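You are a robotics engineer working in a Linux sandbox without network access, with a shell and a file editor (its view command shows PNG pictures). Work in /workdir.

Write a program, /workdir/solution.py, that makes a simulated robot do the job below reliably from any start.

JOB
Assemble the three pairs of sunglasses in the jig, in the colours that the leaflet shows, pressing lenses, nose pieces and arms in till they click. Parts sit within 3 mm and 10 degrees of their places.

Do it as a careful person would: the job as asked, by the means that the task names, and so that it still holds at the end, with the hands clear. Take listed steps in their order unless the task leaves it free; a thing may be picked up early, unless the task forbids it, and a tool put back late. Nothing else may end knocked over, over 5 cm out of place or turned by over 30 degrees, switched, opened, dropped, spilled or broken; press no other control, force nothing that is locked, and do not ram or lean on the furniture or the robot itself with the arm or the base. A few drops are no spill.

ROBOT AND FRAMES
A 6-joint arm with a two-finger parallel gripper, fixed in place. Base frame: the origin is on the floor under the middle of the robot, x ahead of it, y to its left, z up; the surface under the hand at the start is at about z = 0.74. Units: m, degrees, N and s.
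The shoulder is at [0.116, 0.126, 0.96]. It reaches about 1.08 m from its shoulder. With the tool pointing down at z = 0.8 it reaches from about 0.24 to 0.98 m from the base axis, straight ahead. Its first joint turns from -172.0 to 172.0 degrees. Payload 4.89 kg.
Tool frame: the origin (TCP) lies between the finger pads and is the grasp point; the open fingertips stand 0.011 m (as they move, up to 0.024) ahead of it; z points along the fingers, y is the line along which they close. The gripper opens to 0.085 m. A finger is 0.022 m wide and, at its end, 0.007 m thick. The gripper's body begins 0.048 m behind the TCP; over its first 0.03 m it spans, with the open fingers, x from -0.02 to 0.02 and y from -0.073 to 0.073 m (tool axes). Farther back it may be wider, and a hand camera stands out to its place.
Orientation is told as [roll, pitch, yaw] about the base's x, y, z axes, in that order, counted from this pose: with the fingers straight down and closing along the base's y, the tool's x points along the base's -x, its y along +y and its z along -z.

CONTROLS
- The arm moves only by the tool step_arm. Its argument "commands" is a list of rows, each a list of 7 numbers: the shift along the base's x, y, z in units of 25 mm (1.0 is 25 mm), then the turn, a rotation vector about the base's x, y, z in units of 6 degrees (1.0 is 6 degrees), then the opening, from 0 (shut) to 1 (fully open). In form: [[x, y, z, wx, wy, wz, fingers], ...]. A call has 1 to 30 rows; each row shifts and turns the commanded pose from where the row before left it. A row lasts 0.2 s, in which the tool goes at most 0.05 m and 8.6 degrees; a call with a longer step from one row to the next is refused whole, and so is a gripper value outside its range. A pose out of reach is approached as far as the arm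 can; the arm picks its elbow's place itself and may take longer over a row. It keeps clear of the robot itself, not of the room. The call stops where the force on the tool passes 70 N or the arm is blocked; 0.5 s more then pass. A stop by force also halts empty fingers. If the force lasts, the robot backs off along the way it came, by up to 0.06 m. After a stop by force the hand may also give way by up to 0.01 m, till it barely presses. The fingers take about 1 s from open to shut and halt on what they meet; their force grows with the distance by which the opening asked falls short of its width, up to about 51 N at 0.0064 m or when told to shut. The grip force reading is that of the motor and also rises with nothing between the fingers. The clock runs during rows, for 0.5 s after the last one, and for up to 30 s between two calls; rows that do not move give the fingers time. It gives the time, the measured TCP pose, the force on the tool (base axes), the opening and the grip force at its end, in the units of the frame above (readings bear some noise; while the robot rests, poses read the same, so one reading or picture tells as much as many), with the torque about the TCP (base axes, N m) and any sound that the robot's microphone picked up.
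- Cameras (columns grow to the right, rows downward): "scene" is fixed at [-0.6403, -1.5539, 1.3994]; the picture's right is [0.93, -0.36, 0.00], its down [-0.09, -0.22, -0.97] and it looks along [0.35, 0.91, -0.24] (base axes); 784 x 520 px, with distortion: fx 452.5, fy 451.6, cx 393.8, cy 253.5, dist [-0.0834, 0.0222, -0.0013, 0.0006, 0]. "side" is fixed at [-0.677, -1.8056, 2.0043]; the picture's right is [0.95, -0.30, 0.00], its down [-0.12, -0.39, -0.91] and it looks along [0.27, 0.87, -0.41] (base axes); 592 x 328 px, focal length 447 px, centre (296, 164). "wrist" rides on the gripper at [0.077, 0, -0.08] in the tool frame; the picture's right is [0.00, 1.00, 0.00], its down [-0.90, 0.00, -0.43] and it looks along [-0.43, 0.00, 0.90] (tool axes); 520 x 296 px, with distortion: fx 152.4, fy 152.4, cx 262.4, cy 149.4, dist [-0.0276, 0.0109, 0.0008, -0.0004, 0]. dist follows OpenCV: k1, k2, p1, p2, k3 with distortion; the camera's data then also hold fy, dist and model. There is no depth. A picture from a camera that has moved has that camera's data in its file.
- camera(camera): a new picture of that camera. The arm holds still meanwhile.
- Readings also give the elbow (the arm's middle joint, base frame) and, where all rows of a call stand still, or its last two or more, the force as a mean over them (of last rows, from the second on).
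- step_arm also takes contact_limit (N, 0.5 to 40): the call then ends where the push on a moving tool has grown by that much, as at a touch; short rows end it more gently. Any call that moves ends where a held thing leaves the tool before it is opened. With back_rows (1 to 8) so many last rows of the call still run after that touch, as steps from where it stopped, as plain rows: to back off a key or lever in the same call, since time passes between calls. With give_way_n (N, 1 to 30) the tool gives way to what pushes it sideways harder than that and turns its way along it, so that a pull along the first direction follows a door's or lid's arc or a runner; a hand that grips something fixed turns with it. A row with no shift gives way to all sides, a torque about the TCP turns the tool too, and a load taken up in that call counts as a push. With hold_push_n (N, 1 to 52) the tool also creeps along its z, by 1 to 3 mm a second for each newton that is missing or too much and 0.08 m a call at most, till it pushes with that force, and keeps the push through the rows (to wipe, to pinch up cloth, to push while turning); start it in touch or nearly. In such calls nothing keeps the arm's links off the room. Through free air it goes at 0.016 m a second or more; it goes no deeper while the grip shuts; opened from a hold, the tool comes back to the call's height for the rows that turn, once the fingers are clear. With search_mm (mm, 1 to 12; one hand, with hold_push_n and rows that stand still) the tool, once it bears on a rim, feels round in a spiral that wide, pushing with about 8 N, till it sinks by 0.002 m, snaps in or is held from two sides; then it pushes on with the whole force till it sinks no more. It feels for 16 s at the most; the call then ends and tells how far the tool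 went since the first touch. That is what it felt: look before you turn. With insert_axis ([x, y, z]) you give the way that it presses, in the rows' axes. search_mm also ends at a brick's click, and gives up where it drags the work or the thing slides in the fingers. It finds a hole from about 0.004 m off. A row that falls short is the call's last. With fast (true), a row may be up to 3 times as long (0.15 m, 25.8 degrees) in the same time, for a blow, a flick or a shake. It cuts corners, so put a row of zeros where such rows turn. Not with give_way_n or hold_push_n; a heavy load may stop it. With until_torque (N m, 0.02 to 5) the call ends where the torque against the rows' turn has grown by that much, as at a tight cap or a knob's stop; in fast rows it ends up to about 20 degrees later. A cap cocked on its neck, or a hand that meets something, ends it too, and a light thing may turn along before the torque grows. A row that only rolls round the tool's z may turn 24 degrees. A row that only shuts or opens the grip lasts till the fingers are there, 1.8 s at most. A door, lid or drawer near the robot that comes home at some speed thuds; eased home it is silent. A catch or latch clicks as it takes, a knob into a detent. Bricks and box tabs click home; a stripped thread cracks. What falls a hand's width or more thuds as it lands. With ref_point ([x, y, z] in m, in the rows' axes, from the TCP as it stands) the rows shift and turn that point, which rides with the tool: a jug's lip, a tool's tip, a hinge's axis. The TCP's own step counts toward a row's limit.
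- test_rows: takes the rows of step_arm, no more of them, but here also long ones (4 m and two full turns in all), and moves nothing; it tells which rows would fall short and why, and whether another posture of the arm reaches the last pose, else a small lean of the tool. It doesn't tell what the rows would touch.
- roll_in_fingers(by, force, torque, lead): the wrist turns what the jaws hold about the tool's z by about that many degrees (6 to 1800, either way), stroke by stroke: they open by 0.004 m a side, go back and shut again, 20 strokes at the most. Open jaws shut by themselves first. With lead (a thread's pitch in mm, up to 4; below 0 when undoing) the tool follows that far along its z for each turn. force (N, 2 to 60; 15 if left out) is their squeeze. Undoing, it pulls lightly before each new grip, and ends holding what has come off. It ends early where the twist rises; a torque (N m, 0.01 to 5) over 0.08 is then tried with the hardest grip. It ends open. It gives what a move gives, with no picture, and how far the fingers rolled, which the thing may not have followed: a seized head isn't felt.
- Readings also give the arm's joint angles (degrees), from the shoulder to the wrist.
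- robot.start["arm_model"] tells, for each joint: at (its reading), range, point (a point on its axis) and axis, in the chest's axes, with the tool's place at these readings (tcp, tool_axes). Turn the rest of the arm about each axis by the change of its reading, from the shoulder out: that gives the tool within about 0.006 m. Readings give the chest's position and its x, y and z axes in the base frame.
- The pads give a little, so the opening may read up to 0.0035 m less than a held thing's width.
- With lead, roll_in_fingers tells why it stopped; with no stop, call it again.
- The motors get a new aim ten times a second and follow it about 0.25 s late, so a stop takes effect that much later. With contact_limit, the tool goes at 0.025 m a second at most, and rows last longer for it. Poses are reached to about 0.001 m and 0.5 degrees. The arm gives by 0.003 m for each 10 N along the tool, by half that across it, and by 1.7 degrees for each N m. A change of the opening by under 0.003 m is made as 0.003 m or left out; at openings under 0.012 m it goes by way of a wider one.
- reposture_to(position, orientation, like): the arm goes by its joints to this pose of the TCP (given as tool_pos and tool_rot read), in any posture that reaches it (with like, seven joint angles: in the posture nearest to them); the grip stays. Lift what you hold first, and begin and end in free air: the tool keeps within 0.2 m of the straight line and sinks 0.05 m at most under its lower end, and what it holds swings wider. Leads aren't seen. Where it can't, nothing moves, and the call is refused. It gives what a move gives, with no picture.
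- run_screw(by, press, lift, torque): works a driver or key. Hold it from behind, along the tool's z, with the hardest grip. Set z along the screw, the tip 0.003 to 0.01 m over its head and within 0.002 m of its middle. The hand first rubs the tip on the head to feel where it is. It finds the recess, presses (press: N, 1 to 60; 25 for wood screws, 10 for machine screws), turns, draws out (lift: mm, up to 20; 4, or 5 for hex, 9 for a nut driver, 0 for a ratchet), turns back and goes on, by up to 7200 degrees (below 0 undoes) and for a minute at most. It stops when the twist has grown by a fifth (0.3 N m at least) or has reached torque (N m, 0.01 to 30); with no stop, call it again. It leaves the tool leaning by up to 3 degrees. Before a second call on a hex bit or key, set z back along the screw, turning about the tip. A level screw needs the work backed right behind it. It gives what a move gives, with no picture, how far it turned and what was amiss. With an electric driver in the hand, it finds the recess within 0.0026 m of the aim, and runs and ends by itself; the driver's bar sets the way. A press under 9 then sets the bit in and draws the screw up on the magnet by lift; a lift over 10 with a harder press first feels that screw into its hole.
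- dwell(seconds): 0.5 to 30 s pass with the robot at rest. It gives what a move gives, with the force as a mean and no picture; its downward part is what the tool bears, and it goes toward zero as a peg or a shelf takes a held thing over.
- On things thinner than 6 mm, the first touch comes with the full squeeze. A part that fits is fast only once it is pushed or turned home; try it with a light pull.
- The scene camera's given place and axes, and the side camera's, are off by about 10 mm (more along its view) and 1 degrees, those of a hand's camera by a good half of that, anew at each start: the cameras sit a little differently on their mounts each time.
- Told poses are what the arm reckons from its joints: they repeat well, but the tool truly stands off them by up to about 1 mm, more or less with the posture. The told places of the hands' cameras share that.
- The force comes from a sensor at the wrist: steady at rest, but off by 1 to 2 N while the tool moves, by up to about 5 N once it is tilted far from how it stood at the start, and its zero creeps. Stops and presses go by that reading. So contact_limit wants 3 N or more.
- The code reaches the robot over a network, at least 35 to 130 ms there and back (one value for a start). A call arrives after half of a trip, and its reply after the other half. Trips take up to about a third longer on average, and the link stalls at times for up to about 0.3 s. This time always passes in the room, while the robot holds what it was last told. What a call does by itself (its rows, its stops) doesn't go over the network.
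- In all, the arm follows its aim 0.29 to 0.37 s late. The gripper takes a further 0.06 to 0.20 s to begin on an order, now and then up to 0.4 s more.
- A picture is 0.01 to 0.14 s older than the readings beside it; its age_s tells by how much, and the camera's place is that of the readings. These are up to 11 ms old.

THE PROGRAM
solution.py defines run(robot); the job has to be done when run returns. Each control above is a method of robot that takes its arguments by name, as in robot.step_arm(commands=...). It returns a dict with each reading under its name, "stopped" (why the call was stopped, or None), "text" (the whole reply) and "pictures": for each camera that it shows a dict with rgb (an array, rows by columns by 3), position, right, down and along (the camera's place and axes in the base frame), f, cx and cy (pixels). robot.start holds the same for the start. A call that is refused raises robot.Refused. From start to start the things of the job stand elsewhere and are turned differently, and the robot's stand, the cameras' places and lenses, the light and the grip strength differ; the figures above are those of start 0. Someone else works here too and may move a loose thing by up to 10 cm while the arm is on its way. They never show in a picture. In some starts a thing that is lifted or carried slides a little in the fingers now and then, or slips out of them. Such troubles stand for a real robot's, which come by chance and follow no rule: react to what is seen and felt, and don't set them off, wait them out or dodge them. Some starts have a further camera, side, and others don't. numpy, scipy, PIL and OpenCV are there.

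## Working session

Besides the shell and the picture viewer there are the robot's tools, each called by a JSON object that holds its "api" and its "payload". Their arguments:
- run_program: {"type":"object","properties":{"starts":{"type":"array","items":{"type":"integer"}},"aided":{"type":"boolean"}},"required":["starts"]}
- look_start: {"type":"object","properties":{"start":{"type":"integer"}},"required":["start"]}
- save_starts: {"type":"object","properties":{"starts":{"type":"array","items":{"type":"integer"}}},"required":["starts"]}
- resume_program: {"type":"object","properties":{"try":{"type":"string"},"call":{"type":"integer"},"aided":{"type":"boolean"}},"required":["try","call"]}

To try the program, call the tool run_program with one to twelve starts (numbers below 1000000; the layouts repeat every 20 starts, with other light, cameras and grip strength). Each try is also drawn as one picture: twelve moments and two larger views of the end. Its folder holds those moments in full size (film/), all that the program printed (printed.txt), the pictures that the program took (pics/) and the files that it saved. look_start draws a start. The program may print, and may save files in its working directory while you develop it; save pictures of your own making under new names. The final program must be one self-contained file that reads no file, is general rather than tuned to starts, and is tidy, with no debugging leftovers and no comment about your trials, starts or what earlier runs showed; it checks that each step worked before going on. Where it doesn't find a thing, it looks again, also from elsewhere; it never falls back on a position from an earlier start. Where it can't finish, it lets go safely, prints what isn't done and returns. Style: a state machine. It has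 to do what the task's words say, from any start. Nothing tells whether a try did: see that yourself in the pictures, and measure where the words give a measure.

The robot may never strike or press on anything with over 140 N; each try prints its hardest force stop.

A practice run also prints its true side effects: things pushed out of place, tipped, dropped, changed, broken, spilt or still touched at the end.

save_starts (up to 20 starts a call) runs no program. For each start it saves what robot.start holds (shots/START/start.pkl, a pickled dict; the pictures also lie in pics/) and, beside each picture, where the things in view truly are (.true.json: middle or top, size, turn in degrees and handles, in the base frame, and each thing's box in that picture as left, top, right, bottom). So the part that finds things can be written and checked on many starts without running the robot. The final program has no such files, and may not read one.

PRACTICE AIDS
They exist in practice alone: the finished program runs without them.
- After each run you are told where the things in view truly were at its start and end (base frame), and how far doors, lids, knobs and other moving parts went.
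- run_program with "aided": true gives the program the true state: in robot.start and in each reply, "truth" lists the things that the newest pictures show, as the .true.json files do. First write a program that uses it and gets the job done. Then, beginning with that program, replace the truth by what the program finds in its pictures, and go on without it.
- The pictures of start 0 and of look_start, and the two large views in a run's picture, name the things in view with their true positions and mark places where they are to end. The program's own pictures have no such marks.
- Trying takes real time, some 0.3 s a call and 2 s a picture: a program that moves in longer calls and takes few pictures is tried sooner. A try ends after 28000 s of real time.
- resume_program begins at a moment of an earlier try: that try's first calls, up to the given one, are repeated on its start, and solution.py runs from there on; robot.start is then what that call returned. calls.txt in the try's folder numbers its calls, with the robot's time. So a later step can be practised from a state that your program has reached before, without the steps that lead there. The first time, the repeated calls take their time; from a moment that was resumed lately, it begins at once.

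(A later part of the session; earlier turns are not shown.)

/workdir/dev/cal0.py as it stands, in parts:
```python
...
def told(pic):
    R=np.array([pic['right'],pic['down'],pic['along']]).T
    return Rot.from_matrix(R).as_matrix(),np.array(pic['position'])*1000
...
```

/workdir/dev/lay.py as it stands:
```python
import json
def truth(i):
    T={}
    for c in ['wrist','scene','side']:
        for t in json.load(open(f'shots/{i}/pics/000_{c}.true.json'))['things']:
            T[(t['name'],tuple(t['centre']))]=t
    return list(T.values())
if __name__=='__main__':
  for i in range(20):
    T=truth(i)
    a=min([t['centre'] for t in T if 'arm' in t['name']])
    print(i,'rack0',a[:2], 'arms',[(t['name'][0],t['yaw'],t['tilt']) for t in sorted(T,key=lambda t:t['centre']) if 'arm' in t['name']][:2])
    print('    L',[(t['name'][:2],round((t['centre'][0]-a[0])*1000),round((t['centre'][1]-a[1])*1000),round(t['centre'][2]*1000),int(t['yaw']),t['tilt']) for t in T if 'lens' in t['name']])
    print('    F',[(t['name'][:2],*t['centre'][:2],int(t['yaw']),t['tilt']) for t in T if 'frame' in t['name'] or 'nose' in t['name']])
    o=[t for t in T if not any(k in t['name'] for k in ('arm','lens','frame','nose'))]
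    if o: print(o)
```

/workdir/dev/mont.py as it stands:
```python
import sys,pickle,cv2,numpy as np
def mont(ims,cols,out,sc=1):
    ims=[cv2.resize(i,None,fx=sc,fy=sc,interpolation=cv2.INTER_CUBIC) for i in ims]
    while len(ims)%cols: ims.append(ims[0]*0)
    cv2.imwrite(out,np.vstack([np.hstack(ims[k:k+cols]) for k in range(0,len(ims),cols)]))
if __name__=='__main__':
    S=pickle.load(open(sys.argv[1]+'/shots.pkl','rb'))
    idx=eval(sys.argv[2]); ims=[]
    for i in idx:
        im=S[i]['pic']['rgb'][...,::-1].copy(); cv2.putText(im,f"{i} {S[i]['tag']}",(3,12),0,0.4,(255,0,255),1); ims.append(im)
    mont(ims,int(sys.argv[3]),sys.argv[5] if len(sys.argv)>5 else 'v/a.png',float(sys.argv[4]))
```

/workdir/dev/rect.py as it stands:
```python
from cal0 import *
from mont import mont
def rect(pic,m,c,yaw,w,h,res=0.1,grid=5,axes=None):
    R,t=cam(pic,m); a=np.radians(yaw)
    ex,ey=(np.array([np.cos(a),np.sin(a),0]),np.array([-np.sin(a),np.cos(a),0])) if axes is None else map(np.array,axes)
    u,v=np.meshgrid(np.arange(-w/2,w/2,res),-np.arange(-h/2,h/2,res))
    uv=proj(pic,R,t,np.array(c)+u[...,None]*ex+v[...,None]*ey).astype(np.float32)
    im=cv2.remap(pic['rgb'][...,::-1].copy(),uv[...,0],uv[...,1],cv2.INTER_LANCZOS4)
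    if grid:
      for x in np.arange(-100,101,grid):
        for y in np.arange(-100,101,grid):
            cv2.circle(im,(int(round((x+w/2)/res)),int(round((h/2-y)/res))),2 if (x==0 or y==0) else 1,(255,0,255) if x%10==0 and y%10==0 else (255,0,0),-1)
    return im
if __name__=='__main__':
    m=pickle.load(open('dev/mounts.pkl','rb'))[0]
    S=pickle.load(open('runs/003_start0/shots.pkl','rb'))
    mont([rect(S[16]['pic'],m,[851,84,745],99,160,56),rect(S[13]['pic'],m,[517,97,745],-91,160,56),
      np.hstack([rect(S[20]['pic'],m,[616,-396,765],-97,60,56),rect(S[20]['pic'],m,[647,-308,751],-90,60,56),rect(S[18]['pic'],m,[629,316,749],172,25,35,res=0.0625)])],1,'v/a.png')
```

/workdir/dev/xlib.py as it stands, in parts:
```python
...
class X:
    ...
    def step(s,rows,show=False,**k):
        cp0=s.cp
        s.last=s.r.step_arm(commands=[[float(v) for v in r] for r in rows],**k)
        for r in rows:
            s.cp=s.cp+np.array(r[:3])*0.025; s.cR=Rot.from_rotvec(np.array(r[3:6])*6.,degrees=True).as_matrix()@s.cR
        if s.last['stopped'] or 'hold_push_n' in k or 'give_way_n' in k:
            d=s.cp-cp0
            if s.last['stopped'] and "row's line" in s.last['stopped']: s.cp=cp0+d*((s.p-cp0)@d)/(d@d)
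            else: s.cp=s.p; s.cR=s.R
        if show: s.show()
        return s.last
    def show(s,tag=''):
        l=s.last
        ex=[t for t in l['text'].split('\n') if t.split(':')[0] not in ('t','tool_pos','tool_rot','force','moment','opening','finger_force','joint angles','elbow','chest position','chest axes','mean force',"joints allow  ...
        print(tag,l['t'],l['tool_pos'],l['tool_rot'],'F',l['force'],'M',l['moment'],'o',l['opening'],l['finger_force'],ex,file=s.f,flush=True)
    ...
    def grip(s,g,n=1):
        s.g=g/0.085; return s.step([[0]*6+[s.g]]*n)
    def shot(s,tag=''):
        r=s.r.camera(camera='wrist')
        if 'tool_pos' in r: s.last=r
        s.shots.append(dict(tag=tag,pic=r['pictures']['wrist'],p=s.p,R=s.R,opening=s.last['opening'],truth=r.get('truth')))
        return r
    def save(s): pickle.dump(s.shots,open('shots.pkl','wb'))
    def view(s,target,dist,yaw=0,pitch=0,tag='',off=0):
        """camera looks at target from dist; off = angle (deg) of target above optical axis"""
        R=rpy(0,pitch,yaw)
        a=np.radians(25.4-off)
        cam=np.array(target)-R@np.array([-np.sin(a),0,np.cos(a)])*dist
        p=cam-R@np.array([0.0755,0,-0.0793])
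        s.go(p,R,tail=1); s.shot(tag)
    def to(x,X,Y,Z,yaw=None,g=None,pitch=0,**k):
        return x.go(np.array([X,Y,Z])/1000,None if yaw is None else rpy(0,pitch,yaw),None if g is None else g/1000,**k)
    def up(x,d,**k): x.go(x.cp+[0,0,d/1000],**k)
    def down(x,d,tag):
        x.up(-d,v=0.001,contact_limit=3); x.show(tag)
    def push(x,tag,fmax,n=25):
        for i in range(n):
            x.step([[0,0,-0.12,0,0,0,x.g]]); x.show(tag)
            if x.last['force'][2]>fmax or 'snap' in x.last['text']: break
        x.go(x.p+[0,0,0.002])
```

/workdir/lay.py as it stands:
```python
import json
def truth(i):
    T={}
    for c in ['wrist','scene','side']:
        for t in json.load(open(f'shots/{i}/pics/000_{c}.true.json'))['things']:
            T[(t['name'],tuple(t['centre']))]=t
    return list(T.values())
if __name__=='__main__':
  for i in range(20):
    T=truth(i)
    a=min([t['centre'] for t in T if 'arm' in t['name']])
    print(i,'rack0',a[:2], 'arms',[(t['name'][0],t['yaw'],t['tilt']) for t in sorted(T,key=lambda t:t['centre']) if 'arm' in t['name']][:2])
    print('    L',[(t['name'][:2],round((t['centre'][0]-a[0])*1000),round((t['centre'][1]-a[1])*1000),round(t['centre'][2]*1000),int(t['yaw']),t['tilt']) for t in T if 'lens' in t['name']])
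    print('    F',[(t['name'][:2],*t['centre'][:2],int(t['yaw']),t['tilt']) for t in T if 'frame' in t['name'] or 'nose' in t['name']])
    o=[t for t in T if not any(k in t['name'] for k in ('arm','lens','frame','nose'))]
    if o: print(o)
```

```bash
cd /workdir && sed -i "s/        if show: s.show()/        if show or 'heard' in s.last['text']: s.show('*')/" dev/xlib.py && cat dev/xlib.py - > solution.py <<'E'
def run(robot):
    x=X(robot); to=x.to; up=x.up
    to(527,97,800,-1,14); to(527,97,769.5); x.grip(0.0); up(40)
    to(800,-120,805,0); to(800,-120,786); x.down(15,'frame down'); x.grip(0.014); up(40)
    for (c,a,tx) in (([656,114],25,715),([851,84],99,630)):
        yaw=(a+90+180)%360-180; a=np.radians(a); c=np.array(c)+10*np.array([-np.sin(a),np.cos(a)])
        to(*c,810,yaw,14); to(*c,769.5); x.grip(0.0); up(40)
        to(tx,-120,805,0); to(tx,-120,786); x.down(15,'frame down'); x.grip(0.014); up(40)
    def tr(tx,ty): print([(t['centre'],t['tilt'],t['foot_top_z']) for t in x.shots[-1]['truth'] if 'lens' in t['name'] and np.hypot(t['centre'][0]*1000-tx,t['centre'][1]*1000-ty)<20],file=x.f)
    for (px,Y,yaw,z,g,tx,ty) in [(785,-322,-90,783,30,790,-154),(702,-392,-93,783,35,790,-86),(708,-315,-98,782.5,35,705,-154),(616,-396,-97,782,35,705,-86),(789,-388,-88,781,35,620,-86)]:
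        to(px,Y,815,yaw,48); to(px,Y,z); x.grip(0.041); x.grip(g/1000); x.show('lens grip %d'%z); up(30)
        if x.last['finger_force']<3: continue
        to(tx,ty,815,-90); to(tx,ty,781); x.down(8,'lens down'); x.shot('down'); x.grip(0.044); up(20); x.shot('after'); tr(tx,ty)
        x.grip(0.0); to(tx,ty,783); x.down(10,'lens touch'); x.push('lens press',40); to(tx,ty,783); x.down(10,'lens touch'); up(20); x.shot('pressed'); tr(tx,ty); up(20)
    x.save()
E
```

```text
(no output)
```

{"api": "run_program", "payload": {"starts": [0], "aided": true}}

```text
start 0: the program ran to its end; ended at 214 s after 170 calls; force stops 1, the hardest at 70 N; side effects: none; picture: runs/010_start0/film.png
truly, at the start (base frame, m): black frame middle [0.517, 0.097, 0.747], turned -91.0 degrees; red frame middle [0.656, 0.114, 0.747], turned 25.0 degrees; white frame middle [0.851, 0.084, 0.747], turned 99.0 degrees; green lens middle [0.647, -0.308, 0.749], turned -90.0 degrees; green lens middle [0.702, -0.392, 0.763], turned -93.0 degrees; brown lens middle [0.616, -0.396, 0.763], turned -97.0 degrees; brown lens middle [0.785, -0.322, 0.763], turned -90.0 degrees; blue lens middle [0.708, -0.315, 0.763], turned -98.0 degrees; blue lens middle [0.789, -0.388, 0.763], turned -88.0 degrees; nose piece middle [0.629, 0.316, 0.745], turned 172.0 degrees; nose piece middle [0.61, 0.367, 0.745], turned -48.0 degrees; nose piece middle [0.862, -0.021, 0.745], turned 60.0 degrees; black arm middle [0.76, -0.511, 0.814], turned 0.0 degrees; black arm middle [0.64, -0.511, 0.814], turned 0.0 degrees; red arm middle [0.6, -0.511, 0.814], turned 0.0 degrees; red arm middle [0.72, -0.511, 0.814], turned 0.0 degrees
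truly, at the end (base frame, m): black frame middle [0.79, -0.12, 0.757], turned -91.0 degrees; red frame middle [0.587, 0.141, 0.747], turned 24.0 degrees; white frame middle [0.62, -0.121, 0.757], turned -90.0 degrees; green lens middle [0.647, -0.308, 0.749], turned -90.0 degrees; green lens middle [0.791, -0.086, 0.754], turned -93.0 degrees; brown lens middle [0.705, -0.086, 0.751], turned -90.0 degrees; brown lens middle [0.789, -0.154, 0.754], turned -91.0 degrees; blue lens middle [0.705, -0.154, 0.751], turned -90.0 degrees; blue lens middle [0.625, -0.087, 0.755], turned -92.0 degrees; nose piece middle [0.862, -0.021, 0.745], turned 60.0 degrees; black arm middle [0.76, -0.511, 0.814], turned 0.0 degrees; black arm middle [0.64, -0.511, 0.814], turned 0.0 degrees; red arm middle [0.6, -0.511, 0.814], turned 0.0 degrees; red arm middle [0.72, -0.511, 0.814], turned 0.0 degrees; white arm middle [0.68, -0.511, 0.814], turned 0.0 degrees; white arm middle [0.8, -0.511, 0.814], turned 0.0 degrees
```

```bash
cd /workdir && cat runs/010_start0/log.txt| sed 's/the force on the tool changed.*got//; s/M \[[^]]*\]//; s/\] \[[^]]*\] F/] F/'  | cut -c1-220
```

```text
frame down 11.7 [0.7997, -0.1195, 0.7797] F [-0.5, 0.0, 1.0]  o 0.004 46.2 ["stopped in row 11: "]
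frame down 30.4 [0.7139, -0.1196, 0.7737] F [0.0, 0.5, 1.0]  o 0.0 41.0 ["stopped in row 16: "]
frame down 49.2 [0.6283, -0.1196, 0.783] F [0.2, 0.1, 0.7]  o 0.004 45.9 ["stopped in row 5: "]
lens grip 783 58.0 [0.7831, -0.3213, 0.7828] F [0.1, 0.3, 0.6]  o 0.038 49.1 []
lens down 63.1 [0.7884, -0.1535, 0.7777] F [-0.5, 0.4, 0.5]  o 0.038 48.9 ["stopped in row 5: "]
[([0.788, -0.154, 0.755], 5, [0.751, 0.758])]
lens touch 69.6 [0.7884, -0.1535, 0.7802] F [0.4, 0.3, 1.0]  o 0.0 37.7 ["stopped in row 6: "]
lens press 70.5 [0.7884, -0.1535, 0.7798] F [-1.3, 0.8, 5.6]  o 0.0 40.7 []
lens press 71.4 [0.7883, -0.1535, 0.7796] F [-3.2, 1.7, 12.1]  o 0.0 40.7 []
lens press 72.3 [0.7884, -0.1535, 0.7795] F [-4.4, 2.1, 16.2]  o 0.0 40.8 []
lens press 73.2 [0.7885, -0.1535, 0.7794] F [-5.8, 3.1, 22.4]  o 0.0 41.2 []
lens press 74.5 [0.7889, -0.1536, 0.7786] F [0.2, 0.2, 0.7]  o 0.0 38.6 ['stops so far: 1, the hardest at 70 N', 'stopped in row 1: the force on the tool passed its limit at 70 N (the readings are from after the stop); t
lens press 75.4 [0.789, -0.1536, 0.7783] F [-1.2, 0.6, 5.3]  o 0.0 40.9 ['stops so far: 1, the hardest at 70 N']
lens press 76.3 [0.789, -0.1536, 0.7782] F [-2.4, 0.8, 10.9]  o 0.0 40.2 ['stops so far: 1, the hardest at 70 N']
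lens press 77.2 [0.789, -0.1536, 0.7781] F [-4.1, 1.5, 16.8]  o 0.0 41.1 ['stops so far: 1, the hardest at 70 N']
lens press 78.1 [0.7893, -0.1537, 0.778] F [-6.0, 2.5, 22.8]  o 0.0 40.7 ['stops so far: 1, the hardest at 70 N']
lens press 79.0 [0.7894, -0.1537, 0.7779] F [-7.9, 3.0, 29.0]  o 0.0 40.6 ['stops so far: 1, the hardest at 70 N']
lens press 79.9 [0.7895, -0.1537, 0.7779] F [-9.3, 3.6, 35.0]  o 0.0 40.8 ['stops so far: 1, the hardest at 70 N']
lens press 80.8 [0.7897, -0.1538, 0.7779] F [-11.0, 4.1, 41.0]  o 0.0 41.0 ['stops so far: 1, the hardest at 70 N']
lens touch 85.1 [0.7907, -0.1544, 0.7786] F [0.2, 0.2, 0.3]  o 0.0 41.0 ['stops so far: 1, the hardest at 70 N', "stopped in row 10: "]
[([0.79, -0.154, 0.754], 0, [0.752, 0.755])]
lens grip 783 94.2 [0.7021, -0.3925, 0.7832] F [-0.4, 0.8, 0.4]  o 0.038 17.6 ['stops so far: 1, the hardest at 70 N']
lens down 100.1 [0.7902, -0.0855, 0.7779] F [0.4, 0.4, 0.7]  o 0.038 16.8 ['stops so far: 1, the hardest at 70 N', "stopped in row 6: "]
[([0.79, -0.085, 0.755], 0, [0.753, 0.756])]
lens touch 107.4 [0.7905, -0.0854, 0.7798] F [0.2, 0.3, 1.4]  o 0.0 41.3 ['stops so far: 1, the hardest at 70 N', "stopped in row 7: "]
lens press 108.3 [0.7905, -0.0855, 0.7796] F [-1.3, 0.4, 6.7]  o 0.0 40.9 ['stops so far: 1, the hardest at 70 N']
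lens press 109.2 [0.7907, -0.0856, 0.7794] F [-3.1, 0.8, 12.7]  o 0.0 41.6 ['stops so far: 1, the hardest at 70 N']
lens press 110.1 [0.7909, -0.0858, 0.7793] F [-4.6, 1.1, 18.7]  o 0.0 41.3 ['stops so far: 1, the hardest at 70 N']
lens press 111.0 [0.7909, -0.0858, 0.7793] F [-3.9, 0.7, 22.7]  o 0.0 41.2 ['stops so far: 1, the hardest at 70 N']
* 111.9 [0.7907, -0.0857, 0.7785] F [-5.6, 2.0, 26.9]  o 0.0 40.3 ['heard: snap', 'stops so far: 1, the hardest at 70 N']
lens press 111.9 [0.7907, -0.0857, 0.7785] F [-5.6, 2.0, 26.9]  o 0.0 40.3 ['heard: snap', 'stops so far: 1, the hardest at 70 N']
lens touch 116.0 [0.79, -0.0855, 0.7788] F [0.2, 0.1, 0.7]  o 0.0 40.9 ['stops so far: 1, the hardest at 70 N', "stopped in row 9: "]
[([0.791, -0.086, 0.754], 0, [0.752, 0.755])]
lens grip 782 125.3 [0.7078, -0.3149, 0.7834] F [-1.5, 0.5, 0.4]  o 0.038 17.3 ['stops so far: 1, the hardest at 70 N']
lens down 131.5 [0.7053, -0.1535, 0.7749] F [-0.8, -0.1, 0.6]  o 0.038 17.1 ['stops so far: 1, the hardest at 70 N', "stopped in row 9: "]
[([0.705, -0.154, 0.751], 0, [0.75, 0.753])]
lens touch 139.0 [0.7059, -0.1536, 0.7767] F [0.2, 0.1, 1.0]  o 0.0 40.8 ['stops so far: 1, the hardest at 70 N', "stopped in row 10: "]
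lens press 139.9 [0.7059, -0.1535, 0.7766] F [-1.4, 0.8, 6.7]  o 0.0 40.9 ['stops so far: 1, the hardest at 70 N']
lens press 140.8 [0.7059, -0.1536, 0.7765] F [-3.3, 1.6, 13.5]  o 0.0 40.6 ['stops so far: 1, the hardest at 70 N']
lens press 141.7 [0.7059, -0.1536, 0.7764] F [-5.0, 2.6, 20.3]  o 0.0 41.1 ['stops so far: 1, the hardest at 70 N']
lens press 142.6 [0.706, -0.1536, 0.7763] F [-6.9, 3.2, 27.2]  o 0.0 41.1 ['stops so far: 1, the hardest at 70 N']
lens press 143.5 [0.7061, -0.1536, 0.7762] F [-8.9, 4.0, 33.8]  o 0.0 40.7 ['stops so far: 1, the hardest at 70 N']
lens press 144.4 [0.7061, -0.1537, 0.7762] F [-7.2, 3.5, 37.5]  o 0.0 41.1 ['stops so far: 1, the hardest at 70 N']
lens press 145.3 [0.706, -0.1537, 0.7761] F [-8.8, 4.3, 44.0]  o 0.0 40.8 ['stops so far: 1, the hardest at 70 N']
lens touch 149.8 [0.7056, -0.1534, 0.777] F [-0.6, 0.3, 0.6]  o 0.0 41.4 ['stops so far: 1, the hardest at 70 N', "stopped in row 11: "]
[([0.705, -0.154, 0.751], 0, [0.75, 0.753])]
lens grip 782 157.2 [0.616, -0.396, 0.7817] F [-0.1, 0.4, 0.8]  o 0.038 16.6 ['stops so far: 1, the hardest at 70 N']
lens down 165.5 [0.7059, -0.086, 0.7752] F [-0.3, -0.1, 0.5]  o 0.038 16.6 ['stops so far: 1, the hardest at 70 N', "stopped in row 8: "]
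[([0.705, -0.086, 0.751], 0, [0.75, 0.753])]
lens touch 172.5 [0.7055, -0.0857, 0.7768] F [-0.2, 0.0, 0.9]  o 0.0 40.7 ['stops so far: 1, the hardest at 70 N', "stopped in row 10: "]
lens press 173.4 [0.7055, -0.0857, 0.7766] F [-2.2, 0.5, 7.1]  o 0.0 40.7 ['stops so far: 1, the hardest at 70 N']
lens press 174.3 [0.7056, -0.0857, 0.7765] F [-4.0, 1.3, 14.2]  o 0.0 41.3 ['stops so far: 1, the hardest at 70 N']
lens press 175.2 [0.7056, -0.0858, 0.7764] F [-6.0, 1.8, 20.6]  o 0.0 40.9 ['stops so far: 1, the hardest at 70 N']
lens press 176.1 [0.7057, -0.0858, 0.7763] F [-7.5, 2.4, 25.2]  o 0.0 41.1 ['stops so far: 1, the hardest at 70 N']
lens press 177.0 [0.7059, -0.0858, 0.7763] F [-8.9, 2.8, 31.9]  o 0.0 40.8 ['stops so far: 1, the hardest at 70 N']
lens press 177.9 [0.706, -0.0859, 0.7763] F [-10.8, 3.3, 38.6]  o 0.0 41.2 ['stops so far: 1, the hardest at 70 N']
lens press 178.8 [0.7062, -0.0859, 0.7762] F [-12.7, 4.0, 45.4]  o 0.0 40.5 ['stops so far: 1, the hardest at 70 N']
lens touch 183.0 [0.7057, -0.0864, 0.7769] F [-0.2, 0.2, 0.7]  o 0.0 41.1 ['stops so far: 1, the hardest at 70 N', "stopped in row 10: "]
[([0.705, -0.086, 0.751], 0, [0.75, 0.753])]
lens grip 781 190.5 [0.7896, -0.3883, 0.7812] F [-0.4, 0.0, 0.4]  o 0.038 18.0 ['stops so far: 1, the hardest at 70 N']
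lens down 195.6 [0.6207, -0.0863, 0.7815] F [0.1, -0.1, 1.1]  o 0.038 18.1 ['stops so far: 1, the hardest at 70 N', "stopped in row 1: "]
[([0.623, -0.088, 0.757], 11, [0.75, 0.764])]
lens touch 201.7 [0.6208, -0.0862, 0.7823] F [-0.2, 0.0, 1.3]  o 0.0 38.6 ['stops so far: 1, the hardest at 70 N', "stopped in row 5: "]
lens press 202.6 [0.6202, -0.086, 0.78] F [0.8, -0.6, 3.9]  o 0.0 38.9 ['stops so far: 1, the hardest at 70 N']
lens press 203.5 [0.6203, -0.086, 0.7797] F [-1.3, 0.7, 10.4]  o 0.0 40.9 ['stops so far: 1, the hardest at 70 N']
lens press 204.4 [0.6203, -0.086, 0.7796] F [-3.7, 1.5, 18.3]  o 0.0 40.8 ['stops so far: 1, the hardest at 70 N']
lens press 205.3 [0.6203, -0.0859, 0.7795] F [-4.9, 2.2, 23.1]  o 0.0 41.1 ['stops so far: 1, the hardest at 70 N']
lens press 206.2 [0.6203, -0.0861, 0.7795] F [-6.9, 3.3, 30.5]  o 0.0 41.1 ['stops so far: 1, the hardest at 70 N']
lens press 207.1 [0.6203, -0.0861, 0.7794] F [-8.7, 4.1, 37.7]  o 0.0 40.8 ['stops so far: 1, the hardest at 70 N']
lens press 208.0 [0.6203, -0.0861, 0.7793] F [-10.7, 5.0, 45.2]  o 0.0 41.0 ['stops so far: 1, the hardest at 70 N']
lens touch 211.7 [0.6203, -0.0859, 0.7805] F [0.3, -0.3, 0.9]  o 0.0 38.7 ['stops so far: 1, the hardest at 70 N', "stopped in row 6: "]
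[([0.625, -0.087, 0.755], 9, [0.75, 0.76])]
```

```bash
cd /workdir && mkdir -p src && cat > src/00_head.py <<'E'
"""Assembles three pairs of sunglasses in a jig, in the colours that the leaflet shows.

Lengths are in millimetres, angles in degrees and forces in newtons. A pose is a 4 x 4 matrix
in the robot's base frame. Everything is found with the wrist camera, by fitting the outlines
of simple solids to the edges in its pictures. The state machine is the class Assembly.
"""
import itertools
from dataclasses import dataclass, field

import cv2
import numpy as np
from scipy import fft, ndimage
from scipy.spatial.transform import Rotation


class Setback(Exception):
    """A step did not work out; the state machine decides how to go on."""


# ---------------------------------------------------------------- poses

def shift(x=0.0, y=0.0, z=0.0):
    pose = np.eye(4)
    pose[:3, 3] = x, y, z
    return pose


def turn(x=0.0, y=0.0, z=0.0):
    """The turn by a rotation vector."""
    pose = np.eye(4)
    pose[:3, :3] = cv2.Rodrigues(np.radians([x, y, z]))[0]
    return pose


def moved(pose, change):
    """The pose shifted and turned by six numbers, in its own axes."""
    return pose @ shift(*change[:3]) @ turn(*change[3:6])


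def inverse(pose):
    return np.linalg.inv(pose)


def apply(pose, points):
    return np.asarray(points, float) @ pose[:3, :3].T + pose[:3, 3]


def place_of(pose):
    return pose[:3, 3].copy()


def placed(pose, place):
    """The same orientation at another place."""
    return shift(*(place - pose[:3, 3])) @ pose


def at_height(pose, z):
    return shift(z=z - pose[2, 3]) @ pose


def yaw_of(pose):
    return np.degrees(np.arctan2(-pose[0, 1], pose[1, 1]))


def tilt_of(pose):
    return np.degrees(np.arccos(min(1.0, abs(pose[2, 2]))))


def levelled(pose):
    return shift(*pose[:3, 3]) @ turn(z=yaw_of(pose))


def turn_between(start, end):
    """The rotation vector, in base axes, that leads from one orientation to the other."""
    return Rotation.from_matrix(end[:3, :3] @ start[:3, :3].T).as_rotvec(degrees=True)


def apart(one, other):
    """The level distance between two poses."""
    return np.linalg.norm(one[:2, 3] - other[:2, 3])


def wrapped(angle, period=360.0):
    return (angle + period / 2) % period - period / 2


def unit(vectors):
    return vectors / (np.linalg.norm(vectors, axis=-1, keepdims=True) + 1e-9)


def downward(x, y, z, yaw=0.0, pitch=0.0):
    """A tool pose with the fingers down; a negative pitch swings them away from the camera."""
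    return shift(x, y, z) @ turn(z=yaw) @ turn(y=180 + pitch)


E
cat > src/10_shapes.py <<'E'
# ---------------------------------------------------------------- shapes of the parts

def rectangle(x0, x1, y0, y1):
    return np.array([[x0, y0], [x1, y0], [x1, y1], [x0, y1]], float)


def oval(half_x, half_y, x=0.0, y=0.0, power=2.0):
    angle = np.linspace(0, 2 * np.pi, 72, endpoint=False)
    cos, sin = np.cos(angle), np.sin(angle)
    radius = (abs(cos / half_x) ** power + abs(sin / half_y) ** power) ** (-1 / power)
    return np.c_[x + radius * cos, y + radius * sin]


def along_outline(outline, spacing):
    """Evenly spaced points on a closed outline, and its direction at each."""
    sides = np.roll(outline, -1, axis=0) - outline
    ends = np.cumsum(np.linalg.norm(sides, axis=1))
    way = np.arange(spacing / 2, ends[-1], spacing)
    side = np.searchsorted(ends, way)
    direction = unit(sides)[side]
    return outline[side] + sides[side] - direction * (ends[side] - way)[:, None], direction


class Solid:
    """A part made of upright prisms that stand on z = floor.

    Each layer is (outline, height). Later layers replace earlier ones, so height 0 cuts a hole.
    With crisp_top, the edges of the top face show even where they lie before the part itself.
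    """

    RAY_STEPS = np.r_[np.arange(0.1, 2, 0.2), np.arange(2, 8, 0.6), np.arange(8, 40, 1.5)]

    def __init__(self, layers, spacing, floor=0.0, cell=0.1, crisp_top=False):
        corners = np.vstack([outline for outline, _ in layers])
        self.origin, self.cell, self.floor = corners.min(0) - 1, cell, floor
        self.radius = np.linalg.norm(corners, axis=1).max()
        columns, rows = ((corners.max(0) + 1 - self.origin) / cell).astype(int)
        self.heights = np.zeros((rows, columns), np.float32)
        for outline, height in layers:
            cells = np.round((outline - self.origin) / cell).astype(np.int32)
            cv2.fillPoly(self.heights, [cells], float(height))
        points, directions = [], []
        for outline, _ in layers:
            xy, direction = along_outline(outline, spacing)
            across = direction[:, ::-1] * [3 * cell, -3 * cell]
            low, high = np.sort([self.height_at(xy + across), self.height_at(xy - across)], axis=0)
            for level in (low, high):
                points.append(np.c_[xy, floor + level][high > low])
                directions.append(np.c_[direction, 0 * level][high > low])
        self.points, self.directions = np.vstack(points), np.vstack(directions)
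        self.crisp = crisp_top & (self.points[:, 2] > self.points[:, 2].max() - 0.1)

    def height_at(self, xy):
        cells = np.round((xy - self.origin) / self.cell).astype(int)
        rows, columns = self.heights.shape
        return self.heights[cells[..., 1].clip(0, rows - 1), cells[..., 0].clip(0, columns - 1)]

    def blocks(self, starts, rays):
        """Whether each ray, leaving its start, runs through the solid."""
        samples = starts[:, None] + rays[:, None] * self.RAY_STEPS[:, None]
        level = samples[..., 2] - self.floor
        return ((level > 0) & (level < self.height_at(samples[..., :2]))).any(1)

    def edges_from(self, eye):
        """The edge points, with their directions, that stand out as seen from the eye."""
        rays = unit(eye - self.points)
        across = unit(np.cross(rays, self.directions)) * 3 * self.cell
        one, other = (self.blocks(side, rays) | self.blocks(side, -rays)
                      for side in (self.points + across, self.points - across))
        shown = (one != other) | (self.crisp & (rays[:, 2] > 0.3))
        return self.points[shown], self.directions[shown]


LENS_POWER = 3.2            # lenses and rims are superellipses
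LENS_LONG, LENS_SHORT, LENS_THICK = 50.0, 38.0, 2.9
RIM_X, RIM_TOP, LEDGE_TOP = 34.0, 4.8, 1.9
PEG_Y, PEG_TOP, PEG_WIDTH = 10.0, 10.5, 4.0
SOCKET_X, SOCKET_Y, SOCKET_TOP, SOCKET_FLOOR = 67.0, 8.0, 12.9, 4.3
NOSE_WIDTH, NOSE_HIGH = 12.4, 9.0
ARM_THICK, ARM_LONG = 4.0, 136.0
PLATE_THICK, LOCATOR_TOP = 10.0, 4.0
NEST_X = (-80.0, 5.0, 90.0)
SIDES = (-1, 1)

# A frame lies on its front; x runs from lens to lens, y towards the brow.
FRAME = Solid([(rectangle(-9, 9, 5, 15), RIM_TOP), (oval(2, 2, 0, PEG_Y), PEG_TOP)]
              + [layer for side in SIDES for layer in (
                  (oval(29.5, 23.5, side * RIM_X, power=LENS_POWER), RIM_TOP),
                  (oval(25.5, 19.5, side * RIM_X, power=LENS_POWER), LEDGE_TOP),
                  (oval(22, 16, side * RIM_X, power=LENS_POWER), 0),
                  (rectangle(-5, 5, -7, 7) + [side * SOCKET_X, SOCKET_Y], SOCKET_TOP))], 2.0)
LENS = Solid([(oval(LENS_LONG / 2, LENS_SHORT / 2, power=LENS_POWER), LENS_THICK)], 1.5,
             floor=-LENS_THICK / 2)
# A nose piece's origin lies under its hole; its pads point along -y.
NOSE = Solid([(oval(6, 6), NOSE_HIGH), (oval(2.3, 2.3), 0)]
             + [(rectangle(side * 4.2, side * 6.2, -19.5, -4), NOSE_HIGH) for side in SIDES],
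             0.8, crisp_top=True)
E
cat > src/20_vision.py <<'E'
# ---------------------------------------------------------------- pictures

def fingertip_reach(opening):
    """How far the fingertips stand ahead of the TCP."""
    return np.interp(opening, [0, 12, 20, 35, 38, 50, 60, 85],
                     [23.9, 24.2, 24.0, 23.0, 22.6, 20.8, 18.7, 10.8])


def hand_boxes(opening):
    """The gripper as boxes (x0, x1, y0, y1, z0, z1) in the tool frame."""
    inner, tip = opening / 2, fingertip_reach(opening)
    half = [(-11, 11, inner, inner + 7.3, tip - 38, tip),
            (-8, 8, inner + 7, inner + 13, tip - 38, tip - 5.5),
            (-14, 14, inner + 2, inner + 24, tip - 62, tip - 32),
            (-18, 18, inner + 2, inner + 34, -48, tip - 44),
            (-20, 20, 0, 73, -75, -46)]
    return [(x0, x1, side * y0, side * y1, z0, z1)
            for x0, x1, y0, y1, z0, z1 in half for side in SIDES]


def box_points(box, counts=(2, 2, 2)):
    axes = [np.linspace(box[2 * k], box[2 * k + 1], counts[k]) for k in range(3)]
    return np.stack(np.meshgrid(*axes), -1).reshape(-1, 3)


class View:
    """A picture of the wrist camera and the pose from which it was taken."""

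    def __init__(self, picture, tool, opening, correction):
        self.rgb = np.asarray(picture["rgb"], np.float32)
        self.focal = np.array([picture["f"], picture.get("fy", picture["f"])])
        self.centre = np.array([picture["cx"], picture["cy"]])
        self.distortion = np.array(picture.get("dist", np.zeros(5)), float)
        self.told = shift(*np.array(picture["position"]) * 1000)
        axes = np.array([picture["right"], picture["down"], picture["along"]]).T
        self.told[:3, :3] = Rotation.from_matrix(axes).as_matrix()
        self.tool, self.opening = tool, opening
        self.correct(correction)

    def correct(self, correction):
        """Sets the camera's true pose, and marks the pixels that the gripper leaves free."""
        self.pose = self.told @ correction
        self.free = np.zeros(self.rgb.shape[:2], np.uint8)
        self.free[3:-2, 2:-2] = 1
        for box in hand_boxes(self.opening):
            self.cover(apply(self.tool, box_points(box)))

    def cover(self, corners):
        """Leaves out the pixels behind a convex body."""
        hull = cv2.convexHull(np.round(self.project(corners)).astype(np.int32))
        cv2.fillConvexPoly(self.free, hull, 0)
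        cv2.polylines(self.free, [hull], True, 0, 3)

    def project(self, points, camera=None):
        camera = self.pose if camera is None else camera
        local = (points - camera[:3, 3]) @ camera[:3, :3]
        depth = np.maximum(local[..., 2], 5.0)
        x, y = local[..., 0] / depth, local[..., 1] / depth
        k1, k2, p1, p2, k3 = self.distortion
        r2 = np.minimum(x * x + y * y, 5.0)
        gain = 1 + r2 * (k1 + r2 * (k2 + r2 * k3))
        bent = np.stack([x * gain + 2 * p1 * x * y + p2 * (r2 + 2 * x * x),
                         y * gain + 2 * p2 * x * y + p1 * (r2 + 2 * y * y)], -1)
        return self.centre + self.focal * bent

    def colours(self, pixels, interpolation=cv2.INTER_LINEAR):
        grid = pixels.astype(np.float32).reshape(-1, pixels.shape[-2], 2)
        colours = cv2.remap(self.rgb, grid, None, interpolation, borderMode=cv2.BORDER_REPLICATE)
        return colours.reshape(*pixels.shape[:-1], 3)

    def shows(self, pixels):
        rows, columns = self.free.shape
        cells = np.round(pixels).astype(int)
        return self.free[cells[..., 1].clip(0, rows - 1), cells[..., 0].clip(0, columns - 1)] > 0


# ---------------------------------------------------------------- fitting solids to edges

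class Trace:
    """The picture's edges that lie next to the outline of a solid at a supposed pose."""

    STEP = 0.25

    def __init__(self, view, edges, pose, reach):
        points, directions = edges
        pixels = view.project(apply(pose, points))
        ahead = view.project(apply(pose, points + 0.1 * directions))
        shown = view.shows(pixels)
        self.view, self.points = view, points[shown]
        self.normals = unit(ahead - pixels)[shown][:, ::-1] * [1, -1]
        self.pixels, self.strength = pixels[shown], np.zeros(shown.sum())
        if shown.any():
            self.snap_to_edges(reach)

    def snap_to_edges(self, reach):
        offsets = np.arange(-reach - 1.5, reach + 1.51, self.STEP)
        across = self.pixels[:, None] + self.normals[:, None] * offsets[:, None]
        along = self.normals[:, None, ::-1] * [0.6, -0.6]
        profile = sum(self.view.colours(across + k * along, cv2.INTER_CUBIC) for k in (-1, 0, 1)) / 3
        slope = ndimage.gaussian_filter1d(profile, 0.5 / self.STEP, axis=1, order=1) / self.STEP
        slope = np.linalg.norm(slope, axis=2)
        peaks = (slope > np.roll(slope, 1, 1)) & (slope >= np.roll(slope, -1, 1))
        appeal = np.sqrt(slope) * peaks * (abs(offsets) <= reach) / (1 + (offsets / reach) ** 2)
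        each, best = np.arange(len(slope)), appeal.argmax(1).clip(1, len(offsets) - 2)
        before, top, after = (slope[each, best + k] for k in (-1, 0, 1))
        fraction = (0.5 * (after - before) / np.maximum(2 * top - before - after, 1e-6)).clip(-1, 1)
        self.pixels = self.pixels + self.normals * (offsets[best] + fraction * self.STEP)[:, None]
        self.strength = (appeal.max(1) > 0) * top ** 2 / (top ** 2 + 6.0 ** 2)

    def misses(self, pose, camera=None):
        """By how many pixels each point of the outline misses its edge."""
        pixels = self.view.project(apply(pose, self.points), camera)
        return ((pixels - self.pixels) * self.normals).sum(1)

    def support(self, pose):
        return self.strength / (1 + (self.misses(pose) / 0.7) ** 4)


def robust_solve(misses, strength, start, spread, scale):
    """Gauss-Newton with outliers weighted down; spread tells how far each number may be from 0."""
    values, free = start.copy(), np.flatnonzero(spread)
    prior = np.diag(1 / np.asarray(spread, float)[free] ** 2)
    first = misses(values)
    jacobian = np.array([misses(values + 0.02 * np.eye(len(values))[k]) - first
                         for k in free]).T / 0.02
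    for _ in range(6):
        error = first + jacobian @ (values - start)[free]
        weighted = jacobian.T * strength / (1 + (error / scale) ** 2) ** 2
        values[free] -= np.linalg.solve(weighted @ jacobian + prior,
                                        weighted @ error + prior @ values[free])
    return values


@dataclass
class Sighting:
    pose: np.ndarray
    quality: float          # the share of the outline that the pictures confirm


LEVEL = (20, 20, 0, 0, 0, 20)
LOOSE = (20, 20, 20, 30, 30, 20)


def fit(solid, guess, views, spread=LEVEL, reaches=(4, 3, 2, 1.5)):
    """Moves a solid from a guessed pose until its outline lies on the edges in the views."""
    change, pose, traced = np.zeros(6), guess, None
    for reach in reaches:
        if traced is None or abs(change - traced).max() > 2:
            edges = [solid.edges_from(apply(inverse(pose), view.pose[:3, 3])) for view in views]
            traced = change
        traces = [Trace(view, shown, pose, reach) for view, shown in zip(views, edges)]

        def misses(values):
            return np.concatenate([trace.misses(moved(guess, values)) for trace in traces])

        strength = np.concatenate([trace.strength for trace in traces])
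        change = robust_solve(misses, strength, change, spread, 0.6 * reach)
        pose = moved(guess, change)
    support = np.concatenate([trace.support(pose) for trace in traces])
    expected = sum(len(points) for points, _ in edges)
    return Sighting(pose, support.sum() / max(len(support), 0.35 * expected, 1))


E
cat > dev/load.py <<'E'
import glob,pickle,sys,time
import numpy as np
np.set_printoptions(precision=2,suppress=True,linewidth=170)
for _f in sorted(glob.glob('/workdir/src/*.py')): exec(compile(open(_f).read(),_f,'exec'))
from mont import mont
def tool_of(s):
    T=np.eye(4);T[:3,:3]=s['R'];T[:3,3]=s['p']*1000;return T
def views_of(run,corr=np.eye(4),tag=None):
    return [View(s['pic'],tool_of(s),s['opening']*1000,corr) for s in pickle.load(open(f'/workdir/runs/{run}/shots.pkl','rb')) if tag is None or s['tag']==tag]
def desc(T): return f"{T[:3,3]} yaw {yaw_of(T):.1f} tilt {tilt_of(T):.1f}"
def overlay(view,items,size=300,half=None):
    uv=[view.project(apply(p,s.edges_from(apply(inverse(p),view.pose[:3,3]))[0])) for s,p in items]
    a=np.vstack(uv); c=(a.min(0)+a.max(0))/2; half=half or np.ptp(a,axis=0).max()/2+8; k=size/2/half
    rgb=view.rgb*(0.6+0.4*view.free[...,None])+(1-view.free[...,None])*np.array([0,0,40])
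    im=cv2.warpAffine(rgb[...,::-1].clip(0,255).astype(np.uint8),np.array([[k,0,size/2-k*c[0]],[0,k,size/2-k*c[1]]]),(size,size),flags=cv2.INTER_CUBIC)
    for u,col in zip(uv,itertools.cycle([(255,0,255),(0,255,255),(255,255,0)])):
        for q in np.round((u-c)*k+size/2).astype(int):
            if 0<=q[0]<size and 0<=q[1]<size: im[q[1],q[0]]=col
    return im
E
cat > dev/t.py <<'E'
from load import *
from lay import truth
def jig(w=4,ch=1.5,sh=2.0,gap=24.5,endgap=73,L=7,EL=7,px=130,py=90,pin=-7.5):
    lay=[]
    for n in NEST_X:
        for s in SIDES:
            for t in SIDES:
                lay+=[(rectangle(n+t*gap,n+t*(gap+w),s*34-L,s*34+L),sh),(rectangle(n+t*(gap+ch),n+t*(gap+w),s*34-L,s*34+L),4)]
            lay+=[(rectangle(n+8-EL,n+8+EL,s*endgap,s*(endgap+w)),sh),(rectangle(n+8-EL,n+8+EL,s*(endgap+ch),s*(endgap+w)),4)]
    return Solid(lay,2.0)
M=pickle.load(open('dev/mounts.pkl','rb'))
m=M[0].copy(); m[:3]+=np.array([0,0.43,-0.9])*1.5
V=views_of('004_start0',moved(np.eye(4),m),'jig')
J=jig()
mont([overlay(V[i],[(J,shift(700,-120,750))],900,half=75) for i in (1,6)],2,'v/a.png')
from rect import rect
S=pickle.load(open('runs/003_start0/shots.pkl','rb'))
mont([rect(S[9]['pic'],m,[620,-120,750],-90,200,120,res=0.125)],1,'v/b.png')
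E
python3 dev/t.py
```

```text
(no output)
```

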